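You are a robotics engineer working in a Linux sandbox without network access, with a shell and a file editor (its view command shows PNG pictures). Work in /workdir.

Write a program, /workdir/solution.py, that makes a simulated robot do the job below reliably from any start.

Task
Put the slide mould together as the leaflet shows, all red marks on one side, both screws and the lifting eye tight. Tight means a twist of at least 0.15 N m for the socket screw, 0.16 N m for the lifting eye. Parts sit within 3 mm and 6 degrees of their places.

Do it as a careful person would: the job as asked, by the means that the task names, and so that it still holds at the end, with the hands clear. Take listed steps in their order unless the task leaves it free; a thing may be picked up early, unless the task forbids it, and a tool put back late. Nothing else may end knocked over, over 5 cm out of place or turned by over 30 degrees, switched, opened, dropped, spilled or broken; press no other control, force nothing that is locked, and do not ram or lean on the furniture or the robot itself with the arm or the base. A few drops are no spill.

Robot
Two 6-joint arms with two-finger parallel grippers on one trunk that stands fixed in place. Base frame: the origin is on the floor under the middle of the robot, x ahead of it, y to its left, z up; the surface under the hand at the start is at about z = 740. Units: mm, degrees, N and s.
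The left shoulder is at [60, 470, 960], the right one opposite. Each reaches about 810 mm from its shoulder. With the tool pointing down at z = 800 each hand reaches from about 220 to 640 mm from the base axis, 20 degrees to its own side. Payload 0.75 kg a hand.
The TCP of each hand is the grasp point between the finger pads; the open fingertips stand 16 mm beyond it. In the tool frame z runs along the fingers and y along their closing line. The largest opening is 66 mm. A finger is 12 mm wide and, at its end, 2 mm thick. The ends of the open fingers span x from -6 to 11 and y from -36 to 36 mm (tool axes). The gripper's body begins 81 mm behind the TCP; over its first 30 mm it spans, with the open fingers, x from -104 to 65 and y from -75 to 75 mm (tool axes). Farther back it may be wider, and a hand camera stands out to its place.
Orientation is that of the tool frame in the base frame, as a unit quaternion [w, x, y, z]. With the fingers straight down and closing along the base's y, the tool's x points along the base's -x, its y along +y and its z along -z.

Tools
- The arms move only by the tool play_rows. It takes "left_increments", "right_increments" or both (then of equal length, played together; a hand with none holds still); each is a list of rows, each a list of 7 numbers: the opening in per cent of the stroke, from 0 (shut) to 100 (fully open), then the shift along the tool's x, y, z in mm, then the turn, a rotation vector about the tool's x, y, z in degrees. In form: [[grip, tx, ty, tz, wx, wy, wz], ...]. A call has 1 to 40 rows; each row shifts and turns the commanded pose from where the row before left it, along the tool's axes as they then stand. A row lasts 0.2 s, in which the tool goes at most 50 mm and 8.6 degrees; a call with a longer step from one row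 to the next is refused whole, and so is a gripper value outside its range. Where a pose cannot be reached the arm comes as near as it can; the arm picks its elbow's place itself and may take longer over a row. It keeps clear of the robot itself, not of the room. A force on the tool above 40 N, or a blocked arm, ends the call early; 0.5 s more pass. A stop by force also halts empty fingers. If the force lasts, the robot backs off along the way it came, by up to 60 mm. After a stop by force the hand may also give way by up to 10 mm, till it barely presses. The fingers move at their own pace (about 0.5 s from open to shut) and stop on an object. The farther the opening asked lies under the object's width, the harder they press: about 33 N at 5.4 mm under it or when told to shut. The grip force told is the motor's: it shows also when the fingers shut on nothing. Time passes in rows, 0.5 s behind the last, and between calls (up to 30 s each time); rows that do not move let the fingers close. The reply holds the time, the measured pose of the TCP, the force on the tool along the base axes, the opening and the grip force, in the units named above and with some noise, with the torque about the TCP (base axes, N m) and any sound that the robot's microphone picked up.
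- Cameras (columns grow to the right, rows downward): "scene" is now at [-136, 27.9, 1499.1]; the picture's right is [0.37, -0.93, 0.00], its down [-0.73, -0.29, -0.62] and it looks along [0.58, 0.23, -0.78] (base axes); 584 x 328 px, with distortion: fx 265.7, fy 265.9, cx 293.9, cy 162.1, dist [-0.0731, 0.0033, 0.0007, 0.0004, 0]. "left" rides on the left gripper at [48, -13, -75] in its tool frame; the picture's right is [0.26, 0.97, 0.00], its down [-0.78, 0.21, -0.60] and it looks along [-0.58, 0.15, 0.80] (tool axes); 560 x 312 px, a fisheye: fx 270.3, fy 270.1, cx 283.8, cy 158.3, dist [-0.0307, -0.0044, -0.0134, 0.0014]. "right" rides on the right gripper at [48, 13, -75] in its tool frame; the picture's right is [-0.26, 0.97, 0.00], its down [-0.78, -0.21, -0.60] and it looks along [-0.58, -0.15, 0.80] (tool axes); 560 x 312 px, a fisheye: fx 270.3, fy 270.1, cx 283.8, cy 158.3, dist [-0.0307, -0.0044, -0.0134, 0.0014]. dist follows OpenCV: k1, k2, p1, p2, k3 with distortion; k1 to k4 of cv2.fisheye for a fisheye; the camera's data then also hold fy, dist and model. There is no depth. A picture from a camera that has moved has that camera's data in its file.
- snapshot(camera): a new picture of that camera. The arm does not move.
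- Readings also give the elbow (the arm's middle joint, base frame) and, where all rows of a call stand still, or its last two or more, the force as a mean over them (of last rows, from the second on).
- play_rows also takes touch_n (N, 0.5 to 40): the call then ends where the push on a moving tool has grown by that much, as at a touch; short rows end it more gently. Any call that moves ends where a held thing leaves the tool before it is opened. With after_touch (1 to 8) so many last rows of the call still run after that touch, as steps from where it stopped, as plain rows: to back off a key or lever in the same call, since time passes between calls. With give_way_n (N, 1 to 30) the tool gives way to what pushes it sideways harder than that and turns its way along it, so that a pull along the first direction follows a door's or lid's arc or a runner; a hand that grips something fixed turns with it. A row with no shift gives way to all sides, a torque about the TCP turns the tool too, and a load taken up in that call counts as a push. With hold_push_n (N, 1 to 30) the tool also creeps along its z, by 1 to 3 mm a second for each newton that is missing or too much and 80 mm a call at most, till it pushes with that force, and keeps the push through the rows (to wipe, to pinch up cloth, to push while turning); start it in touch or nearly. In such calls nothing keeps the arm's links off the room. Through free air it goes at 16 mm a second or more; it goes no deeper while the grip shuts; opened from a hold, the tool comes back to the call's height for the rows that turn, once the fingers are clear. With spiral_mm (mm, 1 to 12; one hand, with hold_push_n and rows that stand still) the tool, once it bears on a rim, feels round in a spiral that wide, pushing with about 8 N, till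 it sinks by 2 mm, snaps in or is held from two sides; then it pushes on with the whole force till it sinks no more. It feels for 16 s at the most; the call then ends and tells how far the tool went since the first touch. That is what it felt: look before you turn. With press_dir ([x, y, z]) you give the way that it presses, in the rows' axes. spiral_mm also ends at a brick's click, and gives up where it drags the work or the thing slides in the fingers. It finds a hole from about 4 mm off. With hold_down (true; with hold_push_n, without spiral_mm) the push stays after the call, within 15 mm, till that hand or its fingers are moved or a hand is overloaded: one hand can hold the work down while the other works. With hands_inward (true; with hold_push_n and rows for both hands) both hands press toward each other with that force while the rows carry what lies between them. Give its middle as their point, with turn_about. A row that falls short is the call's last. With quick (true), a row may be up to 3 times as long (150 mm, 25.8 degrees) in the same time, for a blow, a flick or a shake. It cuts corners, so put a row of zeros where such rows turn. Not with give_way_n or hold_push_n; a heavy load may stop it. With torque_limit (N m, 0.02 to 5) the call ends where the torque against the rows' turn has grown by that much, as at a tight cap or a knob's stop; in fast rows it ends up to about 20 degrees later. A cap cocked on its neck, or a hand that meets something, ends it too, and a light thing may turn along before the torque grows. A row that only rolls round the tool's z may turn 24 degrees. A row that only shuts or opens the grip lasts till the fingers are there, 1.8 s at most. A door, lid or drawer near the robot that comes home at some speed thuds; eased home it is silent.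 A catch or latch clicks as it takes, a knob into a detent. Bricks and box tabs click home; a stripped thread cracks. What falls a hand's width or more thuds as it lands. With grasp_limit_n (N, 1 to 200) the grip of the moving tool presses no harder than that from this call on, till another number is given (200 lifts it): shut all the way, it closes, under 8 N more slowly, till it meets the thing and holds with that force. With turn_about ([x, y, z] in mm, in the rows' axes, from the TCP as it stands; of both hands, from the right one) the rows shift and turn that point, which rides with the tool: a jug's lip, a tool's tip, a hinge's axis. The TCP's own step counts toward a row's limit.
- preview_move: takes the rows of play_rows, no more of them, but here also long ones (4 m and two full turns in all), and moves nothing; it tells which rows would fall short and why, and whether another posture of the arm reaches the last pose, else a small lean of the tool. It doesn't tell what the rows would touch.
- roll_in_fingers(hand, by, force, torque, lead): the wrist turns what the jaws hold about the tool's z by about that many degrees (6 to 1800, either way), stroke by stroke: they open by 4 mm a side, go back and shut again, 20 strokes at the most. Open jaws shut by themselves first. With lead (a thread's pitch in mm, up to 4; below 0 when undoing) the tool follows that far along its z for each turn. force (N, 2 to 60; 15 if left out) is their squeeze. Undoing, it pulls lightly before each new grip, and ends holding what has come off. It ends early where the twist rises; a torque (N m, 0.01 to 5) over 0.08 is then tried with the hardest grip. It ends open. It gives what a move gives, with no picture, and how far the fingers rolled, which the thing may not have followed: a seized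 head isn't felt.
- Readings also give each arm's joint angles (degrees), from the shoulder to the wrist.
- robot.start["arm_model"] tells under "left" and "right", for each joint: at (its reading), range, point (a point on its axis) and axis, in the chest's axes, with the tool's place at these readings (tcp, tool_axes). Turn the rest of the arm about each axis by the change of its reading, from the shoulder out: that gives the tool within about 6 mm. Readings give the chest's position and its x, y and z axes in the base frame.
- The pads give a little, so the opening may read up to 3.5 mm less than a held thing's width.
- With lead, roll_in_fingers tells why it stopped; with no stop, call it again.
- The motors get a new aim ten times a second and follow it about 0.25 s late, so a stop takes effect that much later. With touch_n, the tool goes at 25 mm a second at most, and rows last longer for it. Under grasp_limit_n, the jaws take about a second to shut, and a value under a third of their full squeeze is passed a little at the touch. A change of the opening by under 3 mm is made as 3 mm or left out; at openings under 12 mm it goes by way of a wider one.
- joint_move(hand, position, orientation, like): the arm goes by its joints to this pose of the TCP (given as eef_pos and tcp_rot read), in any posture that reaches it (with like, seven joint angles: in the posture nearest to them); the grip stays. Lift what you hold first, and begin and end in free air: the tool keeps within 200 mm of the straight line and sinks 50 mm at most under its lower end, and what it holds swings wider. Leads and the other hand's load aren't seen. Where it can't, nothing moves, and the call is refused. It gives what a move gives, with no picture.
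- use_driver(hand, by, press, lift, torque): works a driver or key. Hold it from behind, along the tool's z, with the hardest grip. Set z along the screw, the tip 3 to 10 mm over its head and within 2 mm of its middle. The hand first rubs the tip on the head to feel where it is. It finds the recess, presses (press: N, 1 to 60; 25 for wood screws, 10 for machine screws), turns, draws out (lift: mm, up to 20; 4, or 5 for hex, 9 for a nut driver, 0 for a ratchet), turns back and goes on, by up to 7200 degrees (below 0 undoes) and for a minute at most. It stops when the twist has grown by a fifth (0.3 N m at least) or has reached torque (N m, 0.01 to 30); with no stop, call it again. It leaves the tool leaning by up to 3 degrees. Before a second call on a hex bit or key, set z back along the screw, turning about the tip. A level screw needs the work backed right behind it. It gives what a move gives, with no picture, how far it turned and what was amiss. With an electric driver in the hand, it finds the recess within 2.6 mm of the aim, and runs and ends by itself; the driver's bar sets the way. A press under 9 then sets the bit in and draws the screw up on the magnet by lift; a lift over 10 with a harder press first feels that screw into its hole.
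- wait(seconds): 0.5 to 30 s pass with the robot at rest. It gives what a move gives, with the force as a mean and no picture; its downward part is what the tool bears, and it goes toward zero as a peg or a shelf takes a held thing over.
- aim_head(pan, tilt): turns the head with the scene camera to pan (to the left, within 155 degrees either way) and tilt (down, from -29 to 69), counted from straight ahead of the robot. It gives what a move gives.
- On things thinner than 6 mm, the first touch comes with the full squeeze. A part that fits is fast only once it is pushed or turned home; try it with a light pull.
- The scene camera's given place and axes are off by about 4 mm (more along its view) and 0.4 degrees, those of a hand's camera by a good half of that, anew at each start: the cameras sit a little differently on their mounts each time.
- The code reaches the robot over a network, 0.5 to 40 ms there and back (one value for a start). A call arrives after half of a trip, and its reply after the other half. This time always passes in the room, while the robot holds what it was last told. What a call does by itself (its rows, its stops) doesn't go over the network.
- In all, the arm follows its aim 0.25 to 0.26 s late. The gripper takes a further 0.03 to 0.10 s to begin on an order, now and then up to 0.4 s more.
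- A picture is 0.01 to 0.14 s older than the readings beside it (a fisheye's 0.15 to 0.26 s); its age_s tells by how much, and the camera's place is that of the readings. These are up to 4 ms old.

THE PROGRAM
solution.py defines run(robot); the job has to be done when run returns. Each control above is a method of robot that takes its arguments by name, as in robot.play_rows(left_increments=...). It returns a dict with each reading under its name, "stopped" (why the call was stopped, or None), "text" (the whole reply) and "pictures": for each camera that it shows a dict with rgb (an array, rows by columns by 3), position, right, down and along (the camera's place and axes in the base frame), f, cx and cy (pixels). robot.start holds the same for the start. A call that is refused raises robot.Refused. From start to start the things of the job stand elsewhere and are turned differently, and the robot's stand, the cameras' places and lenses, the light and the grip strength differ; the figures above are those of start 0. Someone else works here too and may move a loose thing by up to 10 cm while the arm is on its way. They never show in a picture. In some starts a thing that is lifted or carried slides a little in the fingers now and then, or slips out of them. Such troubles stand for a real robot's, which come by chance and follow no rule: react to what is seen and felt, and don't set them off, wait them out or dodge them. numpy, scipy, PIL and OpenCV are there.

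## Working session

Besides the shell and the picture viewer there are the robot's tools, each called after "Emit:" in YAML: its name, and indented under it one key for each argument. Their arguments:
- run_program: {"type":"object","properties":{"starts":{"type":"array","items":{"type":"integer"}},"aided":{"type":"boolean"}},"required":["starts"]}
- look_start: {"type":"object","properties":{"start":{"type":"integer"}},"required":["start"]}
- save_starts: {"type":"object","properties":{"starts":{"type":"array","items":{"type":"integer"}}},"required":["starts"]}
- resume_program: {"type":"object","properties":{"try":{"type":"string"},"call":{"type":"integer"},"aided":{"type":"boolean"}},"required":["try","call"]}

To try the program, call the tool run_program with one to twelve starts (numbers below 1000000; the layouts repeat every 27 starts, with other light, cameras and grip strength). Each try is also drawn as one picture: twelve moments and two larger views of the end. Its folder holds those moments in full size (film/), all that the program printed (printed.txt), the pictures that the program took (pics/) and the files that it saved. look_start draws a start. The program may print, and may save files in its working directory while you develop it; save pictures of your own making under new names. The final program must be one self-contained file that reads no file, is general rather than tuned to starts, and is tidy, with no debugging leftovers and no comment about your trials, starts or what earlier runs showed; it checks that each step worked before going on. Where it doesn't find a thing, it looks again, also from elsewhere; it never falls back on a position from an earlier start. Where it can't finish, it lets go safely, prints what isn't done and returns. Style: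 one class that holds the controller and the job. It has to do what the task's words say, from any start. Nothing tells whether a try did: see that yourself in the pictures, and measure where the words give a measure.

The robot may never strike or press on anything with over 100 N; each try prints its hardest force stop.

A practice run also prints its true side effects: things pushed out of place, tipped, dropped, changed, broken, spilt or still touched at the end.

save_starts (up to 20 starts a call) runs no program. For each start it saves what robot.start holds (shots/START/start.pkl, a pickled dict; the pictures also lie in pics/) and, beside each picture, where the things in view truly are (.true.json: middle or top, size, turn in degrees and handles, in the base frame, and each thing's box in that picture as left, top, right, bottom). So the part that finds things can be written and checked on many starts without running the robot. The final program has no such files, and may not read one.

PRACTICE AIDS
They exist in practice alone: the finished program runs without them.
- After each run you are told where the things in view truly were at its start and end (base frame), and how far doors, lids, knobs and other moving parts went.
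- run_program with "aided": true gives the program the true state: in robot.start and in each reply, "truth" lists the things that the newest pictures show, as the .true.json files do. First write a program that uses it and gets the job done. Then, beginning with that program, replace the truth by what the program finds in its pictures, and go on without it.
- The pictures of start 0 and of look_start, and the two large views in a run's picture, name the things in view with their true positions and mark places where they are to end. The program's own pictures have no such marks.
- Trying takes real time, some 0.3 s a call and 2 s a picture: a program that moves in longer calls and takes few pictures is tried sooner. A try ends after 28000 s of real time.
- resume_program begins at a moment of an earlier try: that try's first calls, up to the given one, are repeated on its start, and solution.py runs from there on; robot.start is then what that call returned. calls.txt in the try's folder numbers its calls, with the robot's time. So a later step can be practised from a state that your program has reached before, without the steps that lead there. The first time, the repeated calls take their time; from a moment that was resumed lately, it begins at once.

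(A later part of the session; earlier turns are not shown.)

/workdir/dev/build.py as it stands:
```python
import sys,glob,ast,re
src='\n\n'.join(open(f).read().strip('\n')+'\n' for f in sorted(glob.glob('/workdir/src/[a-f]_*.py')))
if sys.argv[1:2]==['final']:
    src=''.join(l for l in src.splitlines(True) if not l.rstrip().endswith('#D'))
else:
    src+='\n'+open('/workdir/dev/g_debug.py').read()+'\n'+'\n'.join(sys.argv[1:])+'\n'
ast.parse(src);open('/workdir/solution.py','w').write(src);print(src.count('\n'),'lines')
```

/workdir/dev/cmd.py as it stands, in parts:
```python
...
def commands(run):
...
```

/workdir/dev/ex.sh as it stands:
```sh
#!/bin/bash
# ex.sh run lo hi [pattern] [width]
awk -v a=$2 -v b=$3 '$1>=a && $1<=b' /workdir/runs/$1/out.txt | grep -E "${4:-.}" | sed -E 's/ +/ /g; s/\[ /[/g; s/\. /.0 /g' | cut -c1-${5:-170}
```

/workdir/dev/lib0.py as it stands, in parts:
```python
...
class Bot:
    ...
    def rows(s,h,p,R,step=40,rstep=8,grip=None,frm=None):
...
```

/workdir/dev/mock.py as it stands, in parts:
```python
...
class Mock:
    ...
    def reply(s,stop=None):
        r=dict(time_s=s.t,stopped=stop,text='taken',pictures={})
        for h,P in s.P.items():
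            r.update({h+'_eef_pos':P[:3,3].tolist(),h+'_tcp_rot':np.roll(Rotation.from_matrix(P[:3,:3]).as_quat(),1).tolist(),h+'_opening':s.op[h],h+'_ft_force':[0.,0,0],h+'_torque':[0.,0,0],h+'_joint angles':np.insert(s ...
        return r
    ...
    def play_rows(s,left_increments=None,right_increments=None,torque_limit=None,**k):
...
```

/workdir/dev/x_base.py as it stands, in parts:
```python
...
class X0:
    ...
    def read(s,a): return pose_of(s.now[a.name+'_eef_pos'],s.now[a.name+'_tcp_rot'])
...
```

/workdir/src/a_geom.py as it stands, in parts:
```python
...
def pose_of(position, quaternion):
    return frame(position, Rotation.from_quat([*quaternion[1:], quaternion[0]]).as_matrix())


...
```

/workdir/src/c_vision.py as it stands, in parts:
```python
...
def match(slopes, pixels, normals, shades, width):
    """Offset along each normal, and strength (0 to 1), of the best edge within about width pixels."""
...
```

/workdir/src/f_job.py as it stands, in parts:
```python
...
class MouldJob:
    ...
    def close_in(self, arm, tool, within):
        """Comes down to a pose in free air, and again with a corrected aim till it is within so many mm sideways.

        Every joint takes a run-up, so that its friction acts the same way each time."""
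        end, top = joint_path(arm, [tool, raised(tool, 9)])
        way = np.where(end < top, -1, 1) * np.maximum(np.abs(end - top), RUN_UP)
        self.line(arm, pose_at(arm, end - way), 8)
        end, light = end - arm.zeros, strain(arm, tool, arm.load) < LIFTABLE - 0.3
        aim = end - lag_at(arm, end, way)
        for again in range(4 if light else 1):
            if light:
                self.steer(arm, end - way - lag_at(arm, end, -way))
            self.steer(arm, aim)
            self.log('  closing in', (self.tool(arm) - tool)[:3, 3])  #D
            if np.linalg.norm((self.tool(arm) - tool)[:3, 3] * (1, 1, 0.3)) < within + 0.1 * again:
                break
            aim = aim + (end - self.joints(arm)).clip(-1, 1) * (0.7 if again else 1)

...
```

```bash
cd /workdir && wc -l dev/mock.py; grep -n "joint_move" -A8 dev/mock.py | head -30; grep -n "def play_rows" -A28 dev/mock.py | cut -c1-200
```

```text
111 dev/mock.py
46:    def joint_move(s,hand,position,orientation,like): s.C[hand]=s.P[hand]=pose_of(position,orientation);return s.reply()
47-    def snapshot(s,camera):
48-        d=dict(CAM[camera]);B=[(w.name,SHAPES[w.name],w.pose) for w in W]
49-        if camera=='scene': P=frame((-130,5,1495),turn(Z*5)@turn(Y*55)@np.array([[0,0,1],[-1,0,0],[0,-1,0.]]))
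50-        else:
51-            P=s.P[camera]@inverse(pose_of(ST[camera+'_eef_pos'],ST[camera+'_tcp_rot']))@frame(d['position'],np.array([d['right'],d['down'],d['along']]).T);B.append(('f',finger_shape(s.op[camera]),s.P[camera]))
52-        d.update(position=P[:3,3],right=P[:3,0],down=P[:3,1],along=P[:3,2]);d['rgb']=render(d,B)
53-        tr=[dict(name=w.name,centre=carry(w.pose,(0,0,26) if w.name=='eye' else KINDS[w.name].middle).round(),yaw=yaw_of(w.pose),tilt=angle_between(w.pose[:3,2],Z),foot_top_z=[round(w.pose[2,3]),0]) for w in W]
54-        return dict(stopped=None,text='taken',pictures={camera:d},truth=tr)
55:    def play_rows(s,left_increments=None,right_increments=None,torque_limit=None,**k):
56-        h='left' if left_increments else 'right';rows=left_increments or right_increments;assert len(rows)<=40
57-        for r in rows:
58-            assert np.linalg.norm(r[1:4])<=50 and np.linalg.norm(r[4:])<=8.6 and 0<=r[0]<=100,r
59-            s.P[h]=s.C[h]=moved(s.C[h],np.array(r[1:],float));s.t+=.2;op=r[0]*.66
60-            low=carry(s.P[h],TIPS)[:,2].min()-TABLE
61-            for w in W:
62-                if w.name in('base','top plate') and (np.abs(carry(inverse(w.pose),s.P[h][:3,3])[:2])<(115,60)).all() and not(h in s.held and s.held[h][0] is w): low=min(low,carry(s.P[h],TIPS)[:,2]
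63-            if h in s.held:
64-                w,H=s.held[h];Q=s.P[h]@H;low=min(low,carry(Q,KINDS[w.name].points)[:,2].min()-TABLE+.3*KINDS[w.name].large)
65-                for n,se in STEPS+[('eye',EYE_STAND)]:
66-                    G=W[0].pose@se.place
67-                    if n==w.name and np.linalg.norm((Q-G)[:2,3])<6 and id(w) not in s.twist: low=min(low,(Q-G)[2,3])
68-            s.P[h]=raised(s.P[h],max(0,-low))
69-            if solve(s.A[h],s.P[h])[1]<0: print('unreachable',len(DBG.calls),solve(s.A[h],s.P[h]))
70-            if op==0 and h not in s.held and s.op[h]>0:
71-                c=carry(s.P[h],(3.5,0,12));C=[(np.linalg.norm(carry(w.pose@g.pose,(3.5,0,12))-c)+angle_between((w.pose@g.pose)[:3,2],s.P[h][:3,2])/10*(not KINDS[w.name].round),i,g.width) for i,w in
72-                d,i,wd=min(C)
73-                if d<9 and len(rows)==3: s.held[h]=(W[i],inverse(s.P[h])@W[i].pose);s.op[h]=wd-1
74-            if op>0 and h in s.held:
75-                w=s.held.pop(h)[0]
76-                for n,se in STEPS+[('eye',EYE_STAND)]:
77-                    Q=W[0].pose@se.place
78-                    if n==w.name and np.linalg.norm((Q-w.pose)[:2,3])<6: w.pose=flat(*Q[:3,3],yaw_of(w.pose if se.spins else Q))
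79-                if id(w) in s.twist: w.pose=flat(*w.pose[:2,3],TABLE+(62 if w.name=='eye' else 24)-min(s.twist[id(w)]/360*1.25,10 if w.name=='eye' else 4.4),yaw_of(w.pose))
80-            if h in s.held:
81-                w,H=s.held[h];w.pose=s.P[h]@H
82-                if torque_limit:
83-                    s.twist[id(w)]=s.twist.get(id(w),0)+r[6]
```

```bash
cd /workdir && python3 - <<'E'
p='dev/mock.py';s=open(p).read()
s=s.replace("s.C[hand]=s.P[hand]=pose_of(position,orientation);return s.reply()","s.C[hand]=s.P[hand]=pose_of(position,orientation);return s.play_rows(**{hand+'_increments':[[s.last.get(hand,100)]+[0]*6]})\n    last={}")
s=s.replace("assert len(rows)<=40","assert len(rows)<=40;s.last[h]=rows[-1][0]")
open(p,'w').write(s)
E
timeout 550 python3 dev/mock.py 3 "MAXTROUBLE=5" 2>&1 | tail -5 | cut -c1-400
```

```text
t=889 cpu=92 done=10 553:fingers lost eye while turning it; 568:fingers lost eye while turning it; 577:NOTHOME eye; 617:fingers lost eye while turning it; 630:fingers lost eye while turning it; 643:fingers lost eye while turning it; 656:fingers lost eye while turning it; SKIP eye
```

```bash
cd /workdir && python3 dev/build.py && cat dev/x_torque.py >> solution.py
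```

```text
2771 lines
```

Emit:
run_program:
  starts: [73,71]
  aided: true

```text
start 73: the program ran to its end; ended at 1226 s after 658 calls; force stops 0; side effects: none; picture: runs/043_start73/film.png
truly, at the start (base frame, mm): mould base middle [561.0, 98.0, 756.0], turned -96.0 degrees; tread insert middle [428.0, 61.0, 744.0], turned -102.0 degrees; size plug middle [509.0, -215.0, 767.0], turned -89.0 degrees; date plug middle [510.0, -265.0, 767.0], turned -89.0 degrees; guide pin middle [608.0, -113.0, 775.0], turned -89.0 degrees; guide pin middle [608.0, -163.0, 775.0], turned -89.0 degrees; guide pin middle [609.0, -213.0, 775.0], turned -89.0 degrees; guide pin middle [610.0, -263.0, 775.0], turned -89.0 degrees; cavity plate middle [367.0, 401.0, 753.0], turned -97.0 degrees; last core middle [379.0, -209.0, 753.0], turned -61.0 degrees; top plate middle [562.0, 440.0, 755.0], turned -86.0 degrees; sprue bush middle [583.0, -338.0, 753.0], turned 100.0 degrees; washer middle [506.0, -115.0, 771.0], turned -89.0 degrees; washer middle [507.0, -165.0, 771.0], turned -89.0 degrees; socket screw middle [558.0, -114.0, 770.0], turned -89.0 degrees; socket screw middle [559.0, -164.0, 770.0], turned -89.0 degrees
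truly, at the end (base frame, mm): mould base middle [562.0, 97.0, 756.0], turned -96.0 degrees; tread insert middle [428.0, 61.0, 744.0], turned -102.0 degrees; size plug middle [508.0, -216.0, 767.0], turned -89.0 degrees; date plug middle [509.0, -266.0, 767.0], turned -89.0 degrees; guide pin middle [607.0, -115.0, 775.0], turned -90.0 degrees; guide pin middle [607.0, -165.0, 775.0], turned -89.0 degrees; guide pin middle [594.0, -7.0, 776.0], turned -107.0 degrees; guide pin middle [529.0, 202.0, 777.0], turned -18.0 degrees; cavity plate middle [561.0, 99.0, 778.0], turned -96.0 degrees; last core middle [379.0, -209.0, 753.0], turned -61.0 degrees; top plate middle [561.0, 97.0, 806.0], turned -95.0 degrees; sprue bush middle [583.0, -338.0, 753.0], turned 100.0 degrees; washer middle [505.0, -116.0, 771.0], turned -90.0 degrees; washer middle [517.0, 103.0, 804.0], turned -5.0 degrees; socket screw middle [557.0, -115.0, 770.0], turned -90.0 degrees; socket screw middle [516.0, 102.0, 786.0], turned -52.0 degrees
t=1226 cpu=43 done=5

start 71: the program ran to its end; ended at 1344 s after 704 calls; force stops 0; side effects: none; picture: runs/043_start71/film.png
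truly, at the start (base frame, mm): mould base middle [460.0, 121.0, 756.0], turned -12.0 degrees; tread insert middle [266.0, -108.0, 744.0], turned -92.0 degrees; size plug middle [470.0, -130.0, 767.0], turned -90.0 degrees; date plug middle [470.0, -180.0, 767.0], turned -90.0 degrees; guide pin middle [570.0, -30.0, 775.0], turned -90.0 degrees; guide pin middle [570.0, -80.0, 775.0], turned -90.0 degrees; guide pin middle [570.0, -130.0, 775.0], turned -90.0 degrees; guide pin middle [570.0, -180.0, 775.0], turned -90.0 degrees; cavity plate middle [285.0, 543.0, 753.0], turned -98.0 degrees; last core middle [392.0, -102.0, 753.0], turned -94.0 degrees; top plate middle [502.0, 448.0, 755.0], turned 77.0 degrees; sprue bush middle [629.0, 26.0, 753.0], turned 153.0 degrees; washer middle [468.0, -30.0, 771.0], turned -90.0 degrees; washer middle [468.0, -80.0, 771.0], turned -90.0 degrees; lifting eye middle [581.0, -251.0, 748.0], turned -107.0 degrees; parts rack middle [520.0, -105.0, 755.0], turned -90.0 degrees
truly, at the end (base frame, mm): mould base middle [459.0, 122.0, 756.0], turned -12.0 degrees; tread insert middle [266.0, -108.0, 744.0], turned -92.0 degrees; size plug middle [470.0, -130.0, 767.0], turned -90.0 degrees; date plug middle [470.0, -180.0, 767.0], turned -90.0 degrees; guide pin middle [570.0, -30.0, 775.0], turned -90.0 degrees; guide pin middle [570.0, -80.0, 775.0], turned -90.0 degrees; guide pin middle [566.0, 143.0, 777.0], turned -24.0 degrees; guide pin middle [352.0, 102.0, 777.0], turned -60.0 degrees; cavity plate middle [458.0, 122.0, 778.0], turned -12.0 degrees; last core middle [392.0, -102.0, 753.0], turned -94.0 degrees; top plate middle [458.0, 123.0, 806.0], turned -12.0 degrees; sprue bush middle [440.0, 285.0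, 753.0], turned -132.0 degrees; washer middle [468.0, -30.0, 771.0], turned -90.0 degrees; washer middle [448.0, 78.0, 804.0], turned -15.0 degrees; socket screw middle [520.0, -30.0, 770.0], turned -90.0 degrees; socket screw middle [449.0, 77.0, 786.0], turned -167.0 degrees
t=1343 cpu=64 done=5
```

```bash
cd /workdir; for r in 73 71; do bash dev/ex.sh 043_start$r 0 9999 '^[0-9]+ X' 200 | sed "s/ F \[.*\] o/ o/; s/None //" | cut -c1-330; echo; done
```

```text
410 X start 12 60 True 1536.12 -23.00 {'name': 'socket screw', 'centre': [516.0, 103.0, 786.0], 'size': [13.0, 13.0, 53.0], 'yaw': -23.0, 'tilt': 0, 'foot_top_z': [760.0, 813.0]}
416 X slip10 - turned 60 tq 0.09 o 12.40 e [0.19 0.82 -0.87] yaw -34.00
416 X force 23.70
422 X undo - turned -70 tq -0.14 o 12.40 e [1.06 -0.33 0.13] yaw -33.00
429 X slow 0.03 STOP turned 2 tq -0.17 o 12.10 e [-0.74 0.6 -0.9 ] yaw -33.00
436 X slow 0.05 - turned 60 tq 0.09 o 12.20 e [0.29 0.61 -1.46] yaw -42.00
443 X slow 0.07 - turned 59 tq 0.09 o 12.40 e [0.62 0.8 0.4 ] yaw -42.00
450 X slow 0.09 - turned 59 tq 0.11 o 12.10 e [-0.91 0.51 0.79] yaw -42.00
457 X slow 0.11 - turned 60 tq 0.11 o 12.00 e [0.21 0.83 2.09] yaw -43.00
464 X slow 0.13 - turned 59 tq 0.13 o 11.90 e [-0.99 0.62 2.33] yaw -43.00
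471 X slow 0.15 - turned 59 tq 0.13 o 12.20 e [0.02 0.81 -0.68] yaw -43.00
478 X slow 0.17 - turned 59 tq 0.11 o 12.20 e [-1.11 0.28 -0.23] yaw -43.00
484 X slip2 - turned 60 tq 0.09 o 12.20 e [-0.61 0.58 -0.63] yaw -43.00
490 X slip10 - turned 60 tq 0.14 o 12.10 e [-0.81 0.48 0.57] yaw -44.00
496 X slip10 - turned 59 tq 0.12 o 12.20 e [-0.91 0.3 -0.62] yaw -44.00
502 X undo - turned -70 tq -0.06 o 12.10 e [0.81 0.04 -0.2 ] yaw -43.00
508 X s4 - turned 60 tq 0.12 o 12.40 e [0.09 0.51 0.04] yaw -43.00
514 X s4 - turned 59 tq 0.14 o 12.20 e [-0.21 0.51 0.57] yaw -43.00
520 X undo - turned -69 tq -0.41 o 9.00 e [1.87 -1.01 2.76] yaw -42.00
526 X s10 - turned 60 tq 0.10 o 12.40 e [-0.01 0.28 -0.35] yaw -42.00
532 X s10 - turned 59 tq 0.13 o 12.40 e [-1.04 0.23 0.12] yaw -42.00
538 X undo - turned -70 tq -0.10 o 11.90 e [1.06 -0.06 2.05] yaw -42.00
544 X high - turned 60 tq 0.11 o 12.10 e [0.29 0.72 0.13] yaw -42.00
550 X high - turned 59 tq 0.11 o 12.00 e [-0.1 0.5 -0.32] yaw -42.00
556 X undo - turned -70 tq -0.08 o 12.20 e [0.56 0.23 -0.87] yaw -40.00
562 X low - turned 59 tq 0.16 o 12.10 e [-0.62 0.42 0.15] yaw -47.00
568 X low - turned 60 tq 0.18 o 12.10 e [-1.01 0.33 -0.01] yaw -50.00
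574 X undo - turned -70 tq -0.08 o 11.80 e [0.52 0.07 -0.5 ] yaw -50.00
580 X dx+ - turned 60 tq 0.17 o 12.10 e [0.08 0.38 0.12] yaw -50.00
586 X dx+ - turned 59 tq 0.16 o 12.10 e [-0.42 0.4 0.84] yaw -50.00
592 X undo - turned -70 tq -0.10 o 11.90 e [0.97 -0.56 -0.45] yaw -49.00
598 X dx- - turned 59 tq 0.15 o 12.10 e [0.3 0.71 -0.25] yaw -49.00
604 X dx- - turned 59 tq 0.17 o 12.10 e [-1.02 0.31 -0.15] yaw -49.00
610 X undo - turned -70 tq -0.02 o 11.40 e [-0.05 0.36 1.02] yaw -49.00
616 X plain - turned 60 tq 0.16 o 12.10 e [0.28 0.5 -1.18] yaw -50.00
621 X closing - turned 59 tq 0.17 o 12.10 e [-0.51 -0.78 -0.62] yaw -50.00
626 X closing - turned 60 tq 0.20 o 11.90 e [-0.52 -0.66 -0.05] yaw -50.00
631 X closing - turned 59 tq 0.17 o 12.10 e [-0.51 -1.19 -0.03] yaw -50.00
637 X undo - turned -70 tq -0.11 o 11.80 e [0.46 0.26 0.32] yaw -50.00
643 X plain - turned 60 tq 0.14 o 12.10 e [0.38 0.62 -1.49] yaw -52.00
648 X roll -52.00
654 X roll -52.00

453 X start -6 80 True 1643.09 -133.00 {'name': 'socket screw', 'centre': [450.0, 76.0, 786.0], 'size': [13.0, 13.0, 53.0], 'yaw': -133.0, 'tilt': 0, 'foot_top_z': [760.0, 813.0]}
459 X slip10 - turned 78 tq 0.15 o 11.60 e [-0.98 1.1 -1.1 ] yaw -146.00
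459 X force 32.90
465 X undo - turned -69 tq -0.06 o 10.60 e [0.52 -1.13 0.6 ] yaw -86.00
472 X slow 0.03 STOP turned 35 tq -0.03 o 11.60 e [0.22 -0.22 0.72] yaw -121.00
480 X slow 0.05 STOP turned 66 tq -0.03 o 10.60 e [0.32 -0.32 1.01] yaw -140.00
487 X slow 0.07 - turned 79 tq 0.17 o 11.60 e [0.01 0.19 -0.29] yaw -144.00
494 X slow 0.09 STOP turned 18 tq -0.10 o 11.60 e [-0.4 0.2 -0.73] yaw -144.00
501 X slow 0.11 STOP turned 23 tq 0.01 o 11.80 e [-0.2 0.19 -1.1 ] yaw -145.00
509 X slow 0.13 STOP turned 77 tq 0.09 o 10.60 e [-0.68 0.41 0.9 ] yaw -148.00
516 X slow 0.15 - turned 78 tq 0.26 o 10.60 e [0.31 -0.32 0.4 ] yaw -150.00
523 X slow 0.17 - turned 79 tq 0.09 o 11.60 e [0.4 -0.62 -1.3 ] yaw -150.00
529 X slip2 - turned 79 tq 0.14 o 11.60 e [-0.69 0.59 -1.2 ] yaw -151.00
535 X slip10 - turned 79 tq 0.15 o 11.60 e [-0.38 0.5 0.9 ] yaw -151.00
541 X slip10 - turned 78 tq 0.12 o 11.60 e [-0.11 0.09 -1.32] yaw -151.00
547 X undo - turned -69 tq -0.15 o 11.60 e [0.42 -1.13 0.5 ] yaw -150.00
553 X s4 - turned 79 tq 0.10 o 11.60 e [-0.51 0.3 -0.63] yaw -150.00
559 X s4 - turned 78 tq 0.11 o 11.60 e [-0.59 0.69 -0.7 ] yaw -150.00
565 X undo - turned -68 tq -0.18 o 11.60 e [0.21 -1.0 -0.03] yaw -149.00
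571 X s10 - turned 79 tq 0.13 o 11.60 e [-0.0 0.1 0.47] yaw -150.00
577 X s10 - turned 78 tq 0.15 o 11.60 e [-0.2 0.29 -0.9 ] yaw -150.00
583 X undo - turned -69 tq -0.15 o 11.60 e [-0.06 -1.51 0.31] yaw -149.00
589 X high - turned 78 tq 0.29 o 10.80 e [-0.67 0.6 -0.2 ] yaw -149.00
595 X high - turned 79 tq 0.15 o 11.60 e [-0.39 0.3 -1.62] yaw -149.00
601 X undo - turned -68 tq -0.24 o 10.60 e [0.21 -0.93 1.19] yaw -148.00
607 X low - turned 79 tq 0.12 o 11.80 e [-0.2 0.19 -0.0 ] yaw -167.00
613 X low - turned 79 tq 0.07 o 12.00 e [0.39 -0.21 -0.23] yaw -169.00
619 X undo - turned -69 tq -0.18 o 12.00 e [0.15 -1.3 1.42] yaw -168.00
626 X dx+ STOP turned 78 tq 0.02 o 0.00 e [-0.86 0.59 1.21] yaw -168.00
632 X dx+ - turned 79 tq 0.07 o 11.80 e [0.03 -0.22 0.41] yaw -168.00
638 X undo - turned -69 tq -0.22 o 12.00 e [-0.17 -0.93 1.61] yaw -167.00
644 X dx- - turned 79 tq 0.08 o 11.80 e [-0.21 -0.12 -1.0 ] yaw -168.00
650 X dx- - turned 79 tq 0.08 o 11.80 e [-1.39 0.98 -1.46] yaw -168.00
656 X undo - turned -69 tq -0.19 o 12.00 e [0.23 -0.69 0.49] yaw -167.00
662 X plain - turned 79 tq 0.05 o 11.80 e [-0.5 0.6 -1.51] yaw -168.00
667 X closing - turned 79 tq 0.06 o 11.80 e [1.68 0.8 0.27] yaw -168.00
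672 X closing - turned 79 tq 0.09 o 11.80 e [1.18 0.71 0.07] yaw -168.00
677 X closing - turned 79 tq 0.03 o 11.80 e [1.09 0.69 -0.31] yaw -168.00
683 X undo - turned -69 tq -0.22 o 12.00 e [0.04 -0.72 0.42] yaw -167.00
689 X plain - turned 79 tq 0.00 o 11.40 e [0.29 -0.5 1.14] yaw -167.00
694 X roll -167.00
700 X roll -167.00
```

```bash
cd /workdir && for r in 73 71; do bash dev/ex.sh 043_start$r 0 9999 'closing|then|DONE|NOTH|TROU|lies|seated|refused' 100 | sed 's/closing in/ci/; s/ dT.*//' | tr '\n' ';' | cut -c1-2500; echo; done
```

```text
105 ci [1.02 -1.11 0.65];107 ci [-0.45 0.13 -0.24];108 then [-0.45 0.1 13.07];109 then [0.08 -0.02 2.96];110 then [0.72 -0.06 0.67];116 seated pin 0.79 [56] [-0.2 0.36 0.44 -0.12 0.14 -0.05];116 lies [-0.11 0.37 -0.02 0.0 0.0 0.0 ] True;116 DONE pin -0.02;136 ci [-0.31 0.64 1.17];138 ci [-0.28 -0.06 -0.22];139 then [0.18 -0.07 13.46];140 then [-0.39 -0.15 3.35];141 then [0.17 0.5 0.52];147 seated pin 0.74 [38] [0.01 -0.47 0.5 0.15 0.11 -0.02];147 lies [-0.15 -0.41 0.1 0.0 0.0 0.0 ] True;147 DONE pin 0.10;171 ci [-0.83 0.69 -2.45];172 then [-0.93 1.36 35.29];173 then [0.35 -0.26 27.12];174 then [-0.99 -0.21 15.18];175 then [0.04 -0.49 6.31];182 seated cavity plate 0.90 [227] [-1.62 -1.59 0.55 0.01 0.11 0.54];182 lies [-1.1 -0.06 -0.65 -0.03 0.16 -0.04] True;182 DONE cavity plate -0.98;207 ci [0.84 0.94 -0.85];208 then [0.52 0.28 11.6 ];209 then [0.28 -0.44 0.12];215 seated top plate 0.83 [291] [0.24 0.51 0.27 -0.05 -0.06 -0.48];215 lies [-0.44 0.68 0.32 -0.06 -0.06 -0.77] True;215 DONE top plate -0.20;259 ci [0.5 -1.4 1.81];261 ci [0.05 0.58 0.1 ];268 seated washer 0.81 [36] [0.97 -0.93 -0.26 -0.24 -0.32 -0.99];268 lies [1.3 -0.64 0.0 0.0 0.0 0.0 ] True;268 DONE washer 0.00;290 seated washer 0.75 [36] [0.54 0.09 0.27 -0.09 0.18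 0.98];290 lies [0.45 0.77 0.0 0.0 0.0 0.0 ] True;290 DONE washer 0.00;310 ci [0.31 -0.29 0.86];311 then [0.35 -0.48 32.36];312 then [-0.08 0.63 23.33];313 then [0.06 0.01 13.16];314 then [-0.16 0.33 2.55];315 then [0.43 -0.18 0.68];621 X closing None - turned 59 tq 0.17 F [5.7 -4.9 0.2] o 12.10 e [-0.51 -0.78 -0.62] yaw -50.00;626 X closing None - turned 60 tq 0.20 F [6.7 -5.8 0.5] o 11.90 e [-0.52 -0.66 -0.05] yaw -50.00;631 X closing None - turned 59 tq 0.17 F [3.6 -4.0 0.3] o 12.10 e [-0.51 -1.19 -0.03] yaw -50.00;

150 ci [0.04 -1.04 -1.14];152 ci [0.26 0.03 0.22];153 then [0.64 -0.27 13.1 ];154 then [-0.0 0.32 3.21];155 then [0.03 -0.02 0.18];161 seated pin 0.85 [56] [-0.12 0.22 0.82 -0.17 0.05 0.08];161 lies [-0.31 0.32 0.96 0.0 0.0 0.0 ] True;161 DONE pin 0.96;202 ci [0.15 0.84 0.27];204 ci [-0.35 -0.21 -0.68];205 then [-0.12 -0.21 13.35];206 then [-0.23 0.08 3.65];207 then [0.7 -0.6 -0.07];213 seated pin 0.68 [56] [-0.11 0.2 1.18 0.04 -0.06 0.14];213 lies [0.0 0.37 0.62 0.0 0.0 0.0 ] True;213 DONE pin 0.62;238 ci [-0.33 1.97 -3.92];239 then [-1.49 2.08 35.89];240 then [-0.51 0.3 26.49];241 then [-0.1 -0.22 16.12];242 then [0.21 -0.12 6.05];248 seated cavity plate 0.89 [263] [-1.2 1.56 0.41 0.07 -0.01 0.43];248 lies [-0.57 0.03 -0.62 0.03 0.01 0.24] True;248 DONE cavity plate -1.28;273 ci [-0.66 0.17 -0.48];274 then [-1.36 -0.16 9.67];275 then [0.59 1.17 -0.06];281 seated top plate 0.85 [254] [-1.51 0.71 0.36 0.08 -0.07 0.19];281 lies [-1.11 0.74 0.37 0.08 -0.07 0.11] True;281 DONE top plate -0.10;321 ci [-0.12 0.42 1.35];323 ci [0.13 0.53 -0.2 ];330 seated washer 0.77 [36] [-0.13 0.12 0.33 0.03 0.05 0.07];330 lies [0.04 0.45 -0.0 0.0 0.0 0.0 ] True;330 DONE washer -0.00;353 seated washer 0.85 [36] [-0.26 -0.32 0.51 -0.07 -0.04 -0.07];353 lies [-0.5 0.11 0.0 0.0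 0.0 0.0 ] True;353 DONE washer 0.00;372 ci [0.67 0.37 0.75];374 ci [-0.83 0.43 -0.92];376 ci [-0.11 -0.15 0.68];377 then [-0.55 -0.07 33.2 ];378 then [0.14 -0.33 23.5 ];379 then [0.23 -0.54 13.39];380 then [0.13 0.07 2.69];381 then [1.08 -0.22 0.4 ];667 X closing None - turned 79 tq 0.06 F [8.8 -8.6 0.1] o 11.80 e [1.68 0.8 0.27] yaw -168.00;672 X closing None - turned 79 tq 0.09 F [6.8 -8.0 -3.0 ] o 11.80 e [1.18 0.71 0.07] yaw -168.00;677 X closing None - turned 79 tq 0.03 F [9.9 -9.0 -2.5] o 11.80 e [1.09 0.69 -0.31] yaw -168.00;
```

```bash
cd /workdir && cat > /tmp/a.py <<'E'
__name__='x';exec(open('/workdir/dev/cmd.py').read())
import re
for run in('043_start73','043_start71'):
    L=open(f'runs/{run}/out.txt').read().split('\n');N={}
    for l in L:
        m=re.match(r'(\d+) X\s+(\S+).* yaw (\S+)',l)
        if m: N[int(m[1])-1]=m[2]+' '+m[3][:-3]
        m=re.match(r'(\d+)\s+stroke (\d+)',l)
        if m: N[int(m[1])]='s'+m[2]
    out=[]
    for i,a,Q,q,(tool,o,r) in commands(run):
        if i in N and 'undo' not in N[i]:
            P=pose_of(r[a+'_eef_pos'],r[a+'_tcp_rot']);out.append('%s: %.2f lag %.2f Fz %.0f'%(N[i],np.array(r[a+'_torque'])@P[:3,2],(q-Q[-1])[5],r[a+'_ft_force'][2]))
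    print(run,' | '.join(out));print([l[:110] for l in L if ' ! ' in l and int(l.split()[0])>400][-8:])
E
python3 /tmp/a.py
```

```text
043_start73 s80: 0.00 lag 0.54 Fz -0 | s161: 0.02 lag 0.17 Fz -5 | s241: -0.00 lag 0.60 Fz -2 | s322: -0.03 lag 0.21 Fz -4 | s403: -0.01 lag 0.40 Fz -2 | s484: 0.02 lag 0.31 Fz -1 | s565: -0.03 lag 0.39 Fz -2 | s646: -0.01 lag 0.62 Fz -5 | s727: -0.06 lag 0.12 Fz -4 | s808: 0.03 lag 0.25 Fz -2 | s889: 0.01 lag 0.24 Fz -1 | s970: 0.01 lag 0.26 Fz -5 | s1051: -0.01 lag 0.14 Fz -5 | s1132: 0.02 lag -0.07 Fz -1 | s1213: 0.05 lag 0.19 Fz -4 | s1293: -0.02 lag 0.29 Fz -4 | s1374: -0.02 lag 0.29 Fz -2 | s1455: -0.06 lag 0.29 Fz -3 | slip10 -34: -0.07 lag 0.43 Fz -4 | slow -42: -0.10 lag 0.52 Fz -7 | slow -42: -0.09 lag 0.70 Fz 0 | slow -42: -0.11 lag 0.78 Fz -0 | slow -43: -0.09 lag 0.43 Fz 1 | slow -43: -0.11 lag 0.72 Fz -0 | slow -43: -0.14 lag 0.80 Fz -2 | slow -43: -0.11 lag 0.84 Fz -2 | slip2 -43: -0.09 lag 0.43 Fz 0 | slip10 -44: -0.13 lag 0.38 Fz 0 | slip10 -44: -0.11 lag 1.03 Fz 0 | s4 -43: -0.11 lag 0.48 Fz -4 | s4 -43: -0.13 lag 0.83 Fz -0 | s10 -42: -0.09 lag 0.74 Fz -4 | s10 -42: -0.12 lag 0.88 Fz 1 | high -42: -0.10 lag 0.62 Fz -4 | high -42: -0.08 lag 0.81 Fz 0 | low -47: -0.15 lag 1.07 Fz -4 | low -50: -0.17 lag 0.82 Fz 0 | dx+ -50: -0.16 lag 1.14 Fz -2 | dx+ -50: -0.15 lag 1.18 Fz -0 | dx- -49: -0.14 lag 1.15 Fz -3 | dx- -49: -0.16 lag 0.91 Fz 0 | plain -50: -0.15 lag 0.87 Fz -5 | closing -50: -0.15 lag 0.94 Fz 0 | closing -50: -0.18 lag 0.86 Fz 0 | closing -50: -0.16 lag 1.06 Fz 0 | plain -52: -0.12 lag 0.51 Fz 1
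['403   ! stopped in row 10 (left hand): the torque grew by the amount asked', '427   ! stopped in row 3 (left hand): the torque grew by the amount asked', '647   ! fingers rolled: 72.0 | strokes: 2 | stopped: the twist at the wrist rose to the torque asked for', '653   ! fingers rolled: 90.0 | strokes: 2']
043_start71 s139: -0.02 lag 0.45 Fz -6 | s278: 0.05 lag 0.51 Fz -2 | s418: -0.00 lag 0.23 Fz -3 | s558: 0.01 lag 0.25 Fz -1 | s697: 0.02 lag 0.72 Fz 1 | s837: 0.01 lag 0.21 Fz -0 | s976: -0.00 lag 0.60 Fz 0 | s1115: -0.01 lag 0.58 Fz 0 | s1255: 0.03 lag 0.53 Fz -3 | s1394: -0.00 lag 0.43 Fz -0 | s1534: 0.00 lag 0.32 Fz -0 | slip10 -146: -0.14 lag 1.01 Fz 0 | slow -144: -0.16 lag 0.87 Fz -4 | slow -150: -0.27 lag 1.20 Fz -7 | slow -150: -0.10 lag 0.46 Fz -9 | slip2 -151: -0.13 lag 0.63 Fz -0 | slip10 -151: -0.14 lag 0.88 Fz -0 | slip10 -151: -0.11 lag 0.79 Fz -2 | s4 -150: -0.09 lag 0.85 Fz 0 | s4 -150: -0.10 lag 0.82 Fz -1 | s10 -150: -0.12 lag 0.79 Fz 0 | s10 -150: -0.14 lag 0.76 Fz 1 | high -149: -0.28 lag 1.48 Fz 0 | high -149: -0.14 lag 0.81 Fz 1 | low -167: -0.11 lag 0.35 Fz -0 | low -169: -0.06 lag 0.37 Fz 3 | dx+ -168: -0.06 lag 0.49 Fz -1 | dx- -168: -0.07 lag 0.60 Fz 0 | dx- -168: -0.07 lag 0.54 Fz 1 | plain -168: -0.04 lag 0.41 Fz -5 | closing -168: -0.05 lag 0.69 Fz 0 | closing -168: -0.09 lag 0.48 Fz -3 | closing -168: -0.02 lag 0.55 Fz -2 | plain -167: 0.01 lag 0.29 Fz -0
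['470   ! stopped in row 19 (left hand): the torque grew by the amount asked', '478   ! stopped in row 28 (left hand): the torque grew by the amount asked', '492   ! stopped in row 21 (left hand): the torque grew by the amount asked', '499   ! stopped in row 26 (left hand): the torque grew by the amount asked', '507   ! stopped in row 40 (left hand): the torque grew by the amount asked', '624   ! stopped in row 10 (left hand): the held thing left the tool', '693   ! fingers rolled: 90.0 | strokes: 2', '699   ! fingers rolled: 42.0 | strokes: 2 | stopped: the twist at the wrist rose to the torque asked for']
```

```bash
cd /workdir && ls && wc -l src/* dev/g_debug.py && cp -r src old/src10
```

```text
dev
old
pics
runs
shots
solution.py
src
start0
v
   204 src/a_geom.py
   165 src/b_shapes.py
   317 src/c_vision.py
   212 src/d_arm.py
   525 src/e_plan.py
  1233 src/f_job.py
   109 dev/g_debug.py
  2765 total
```

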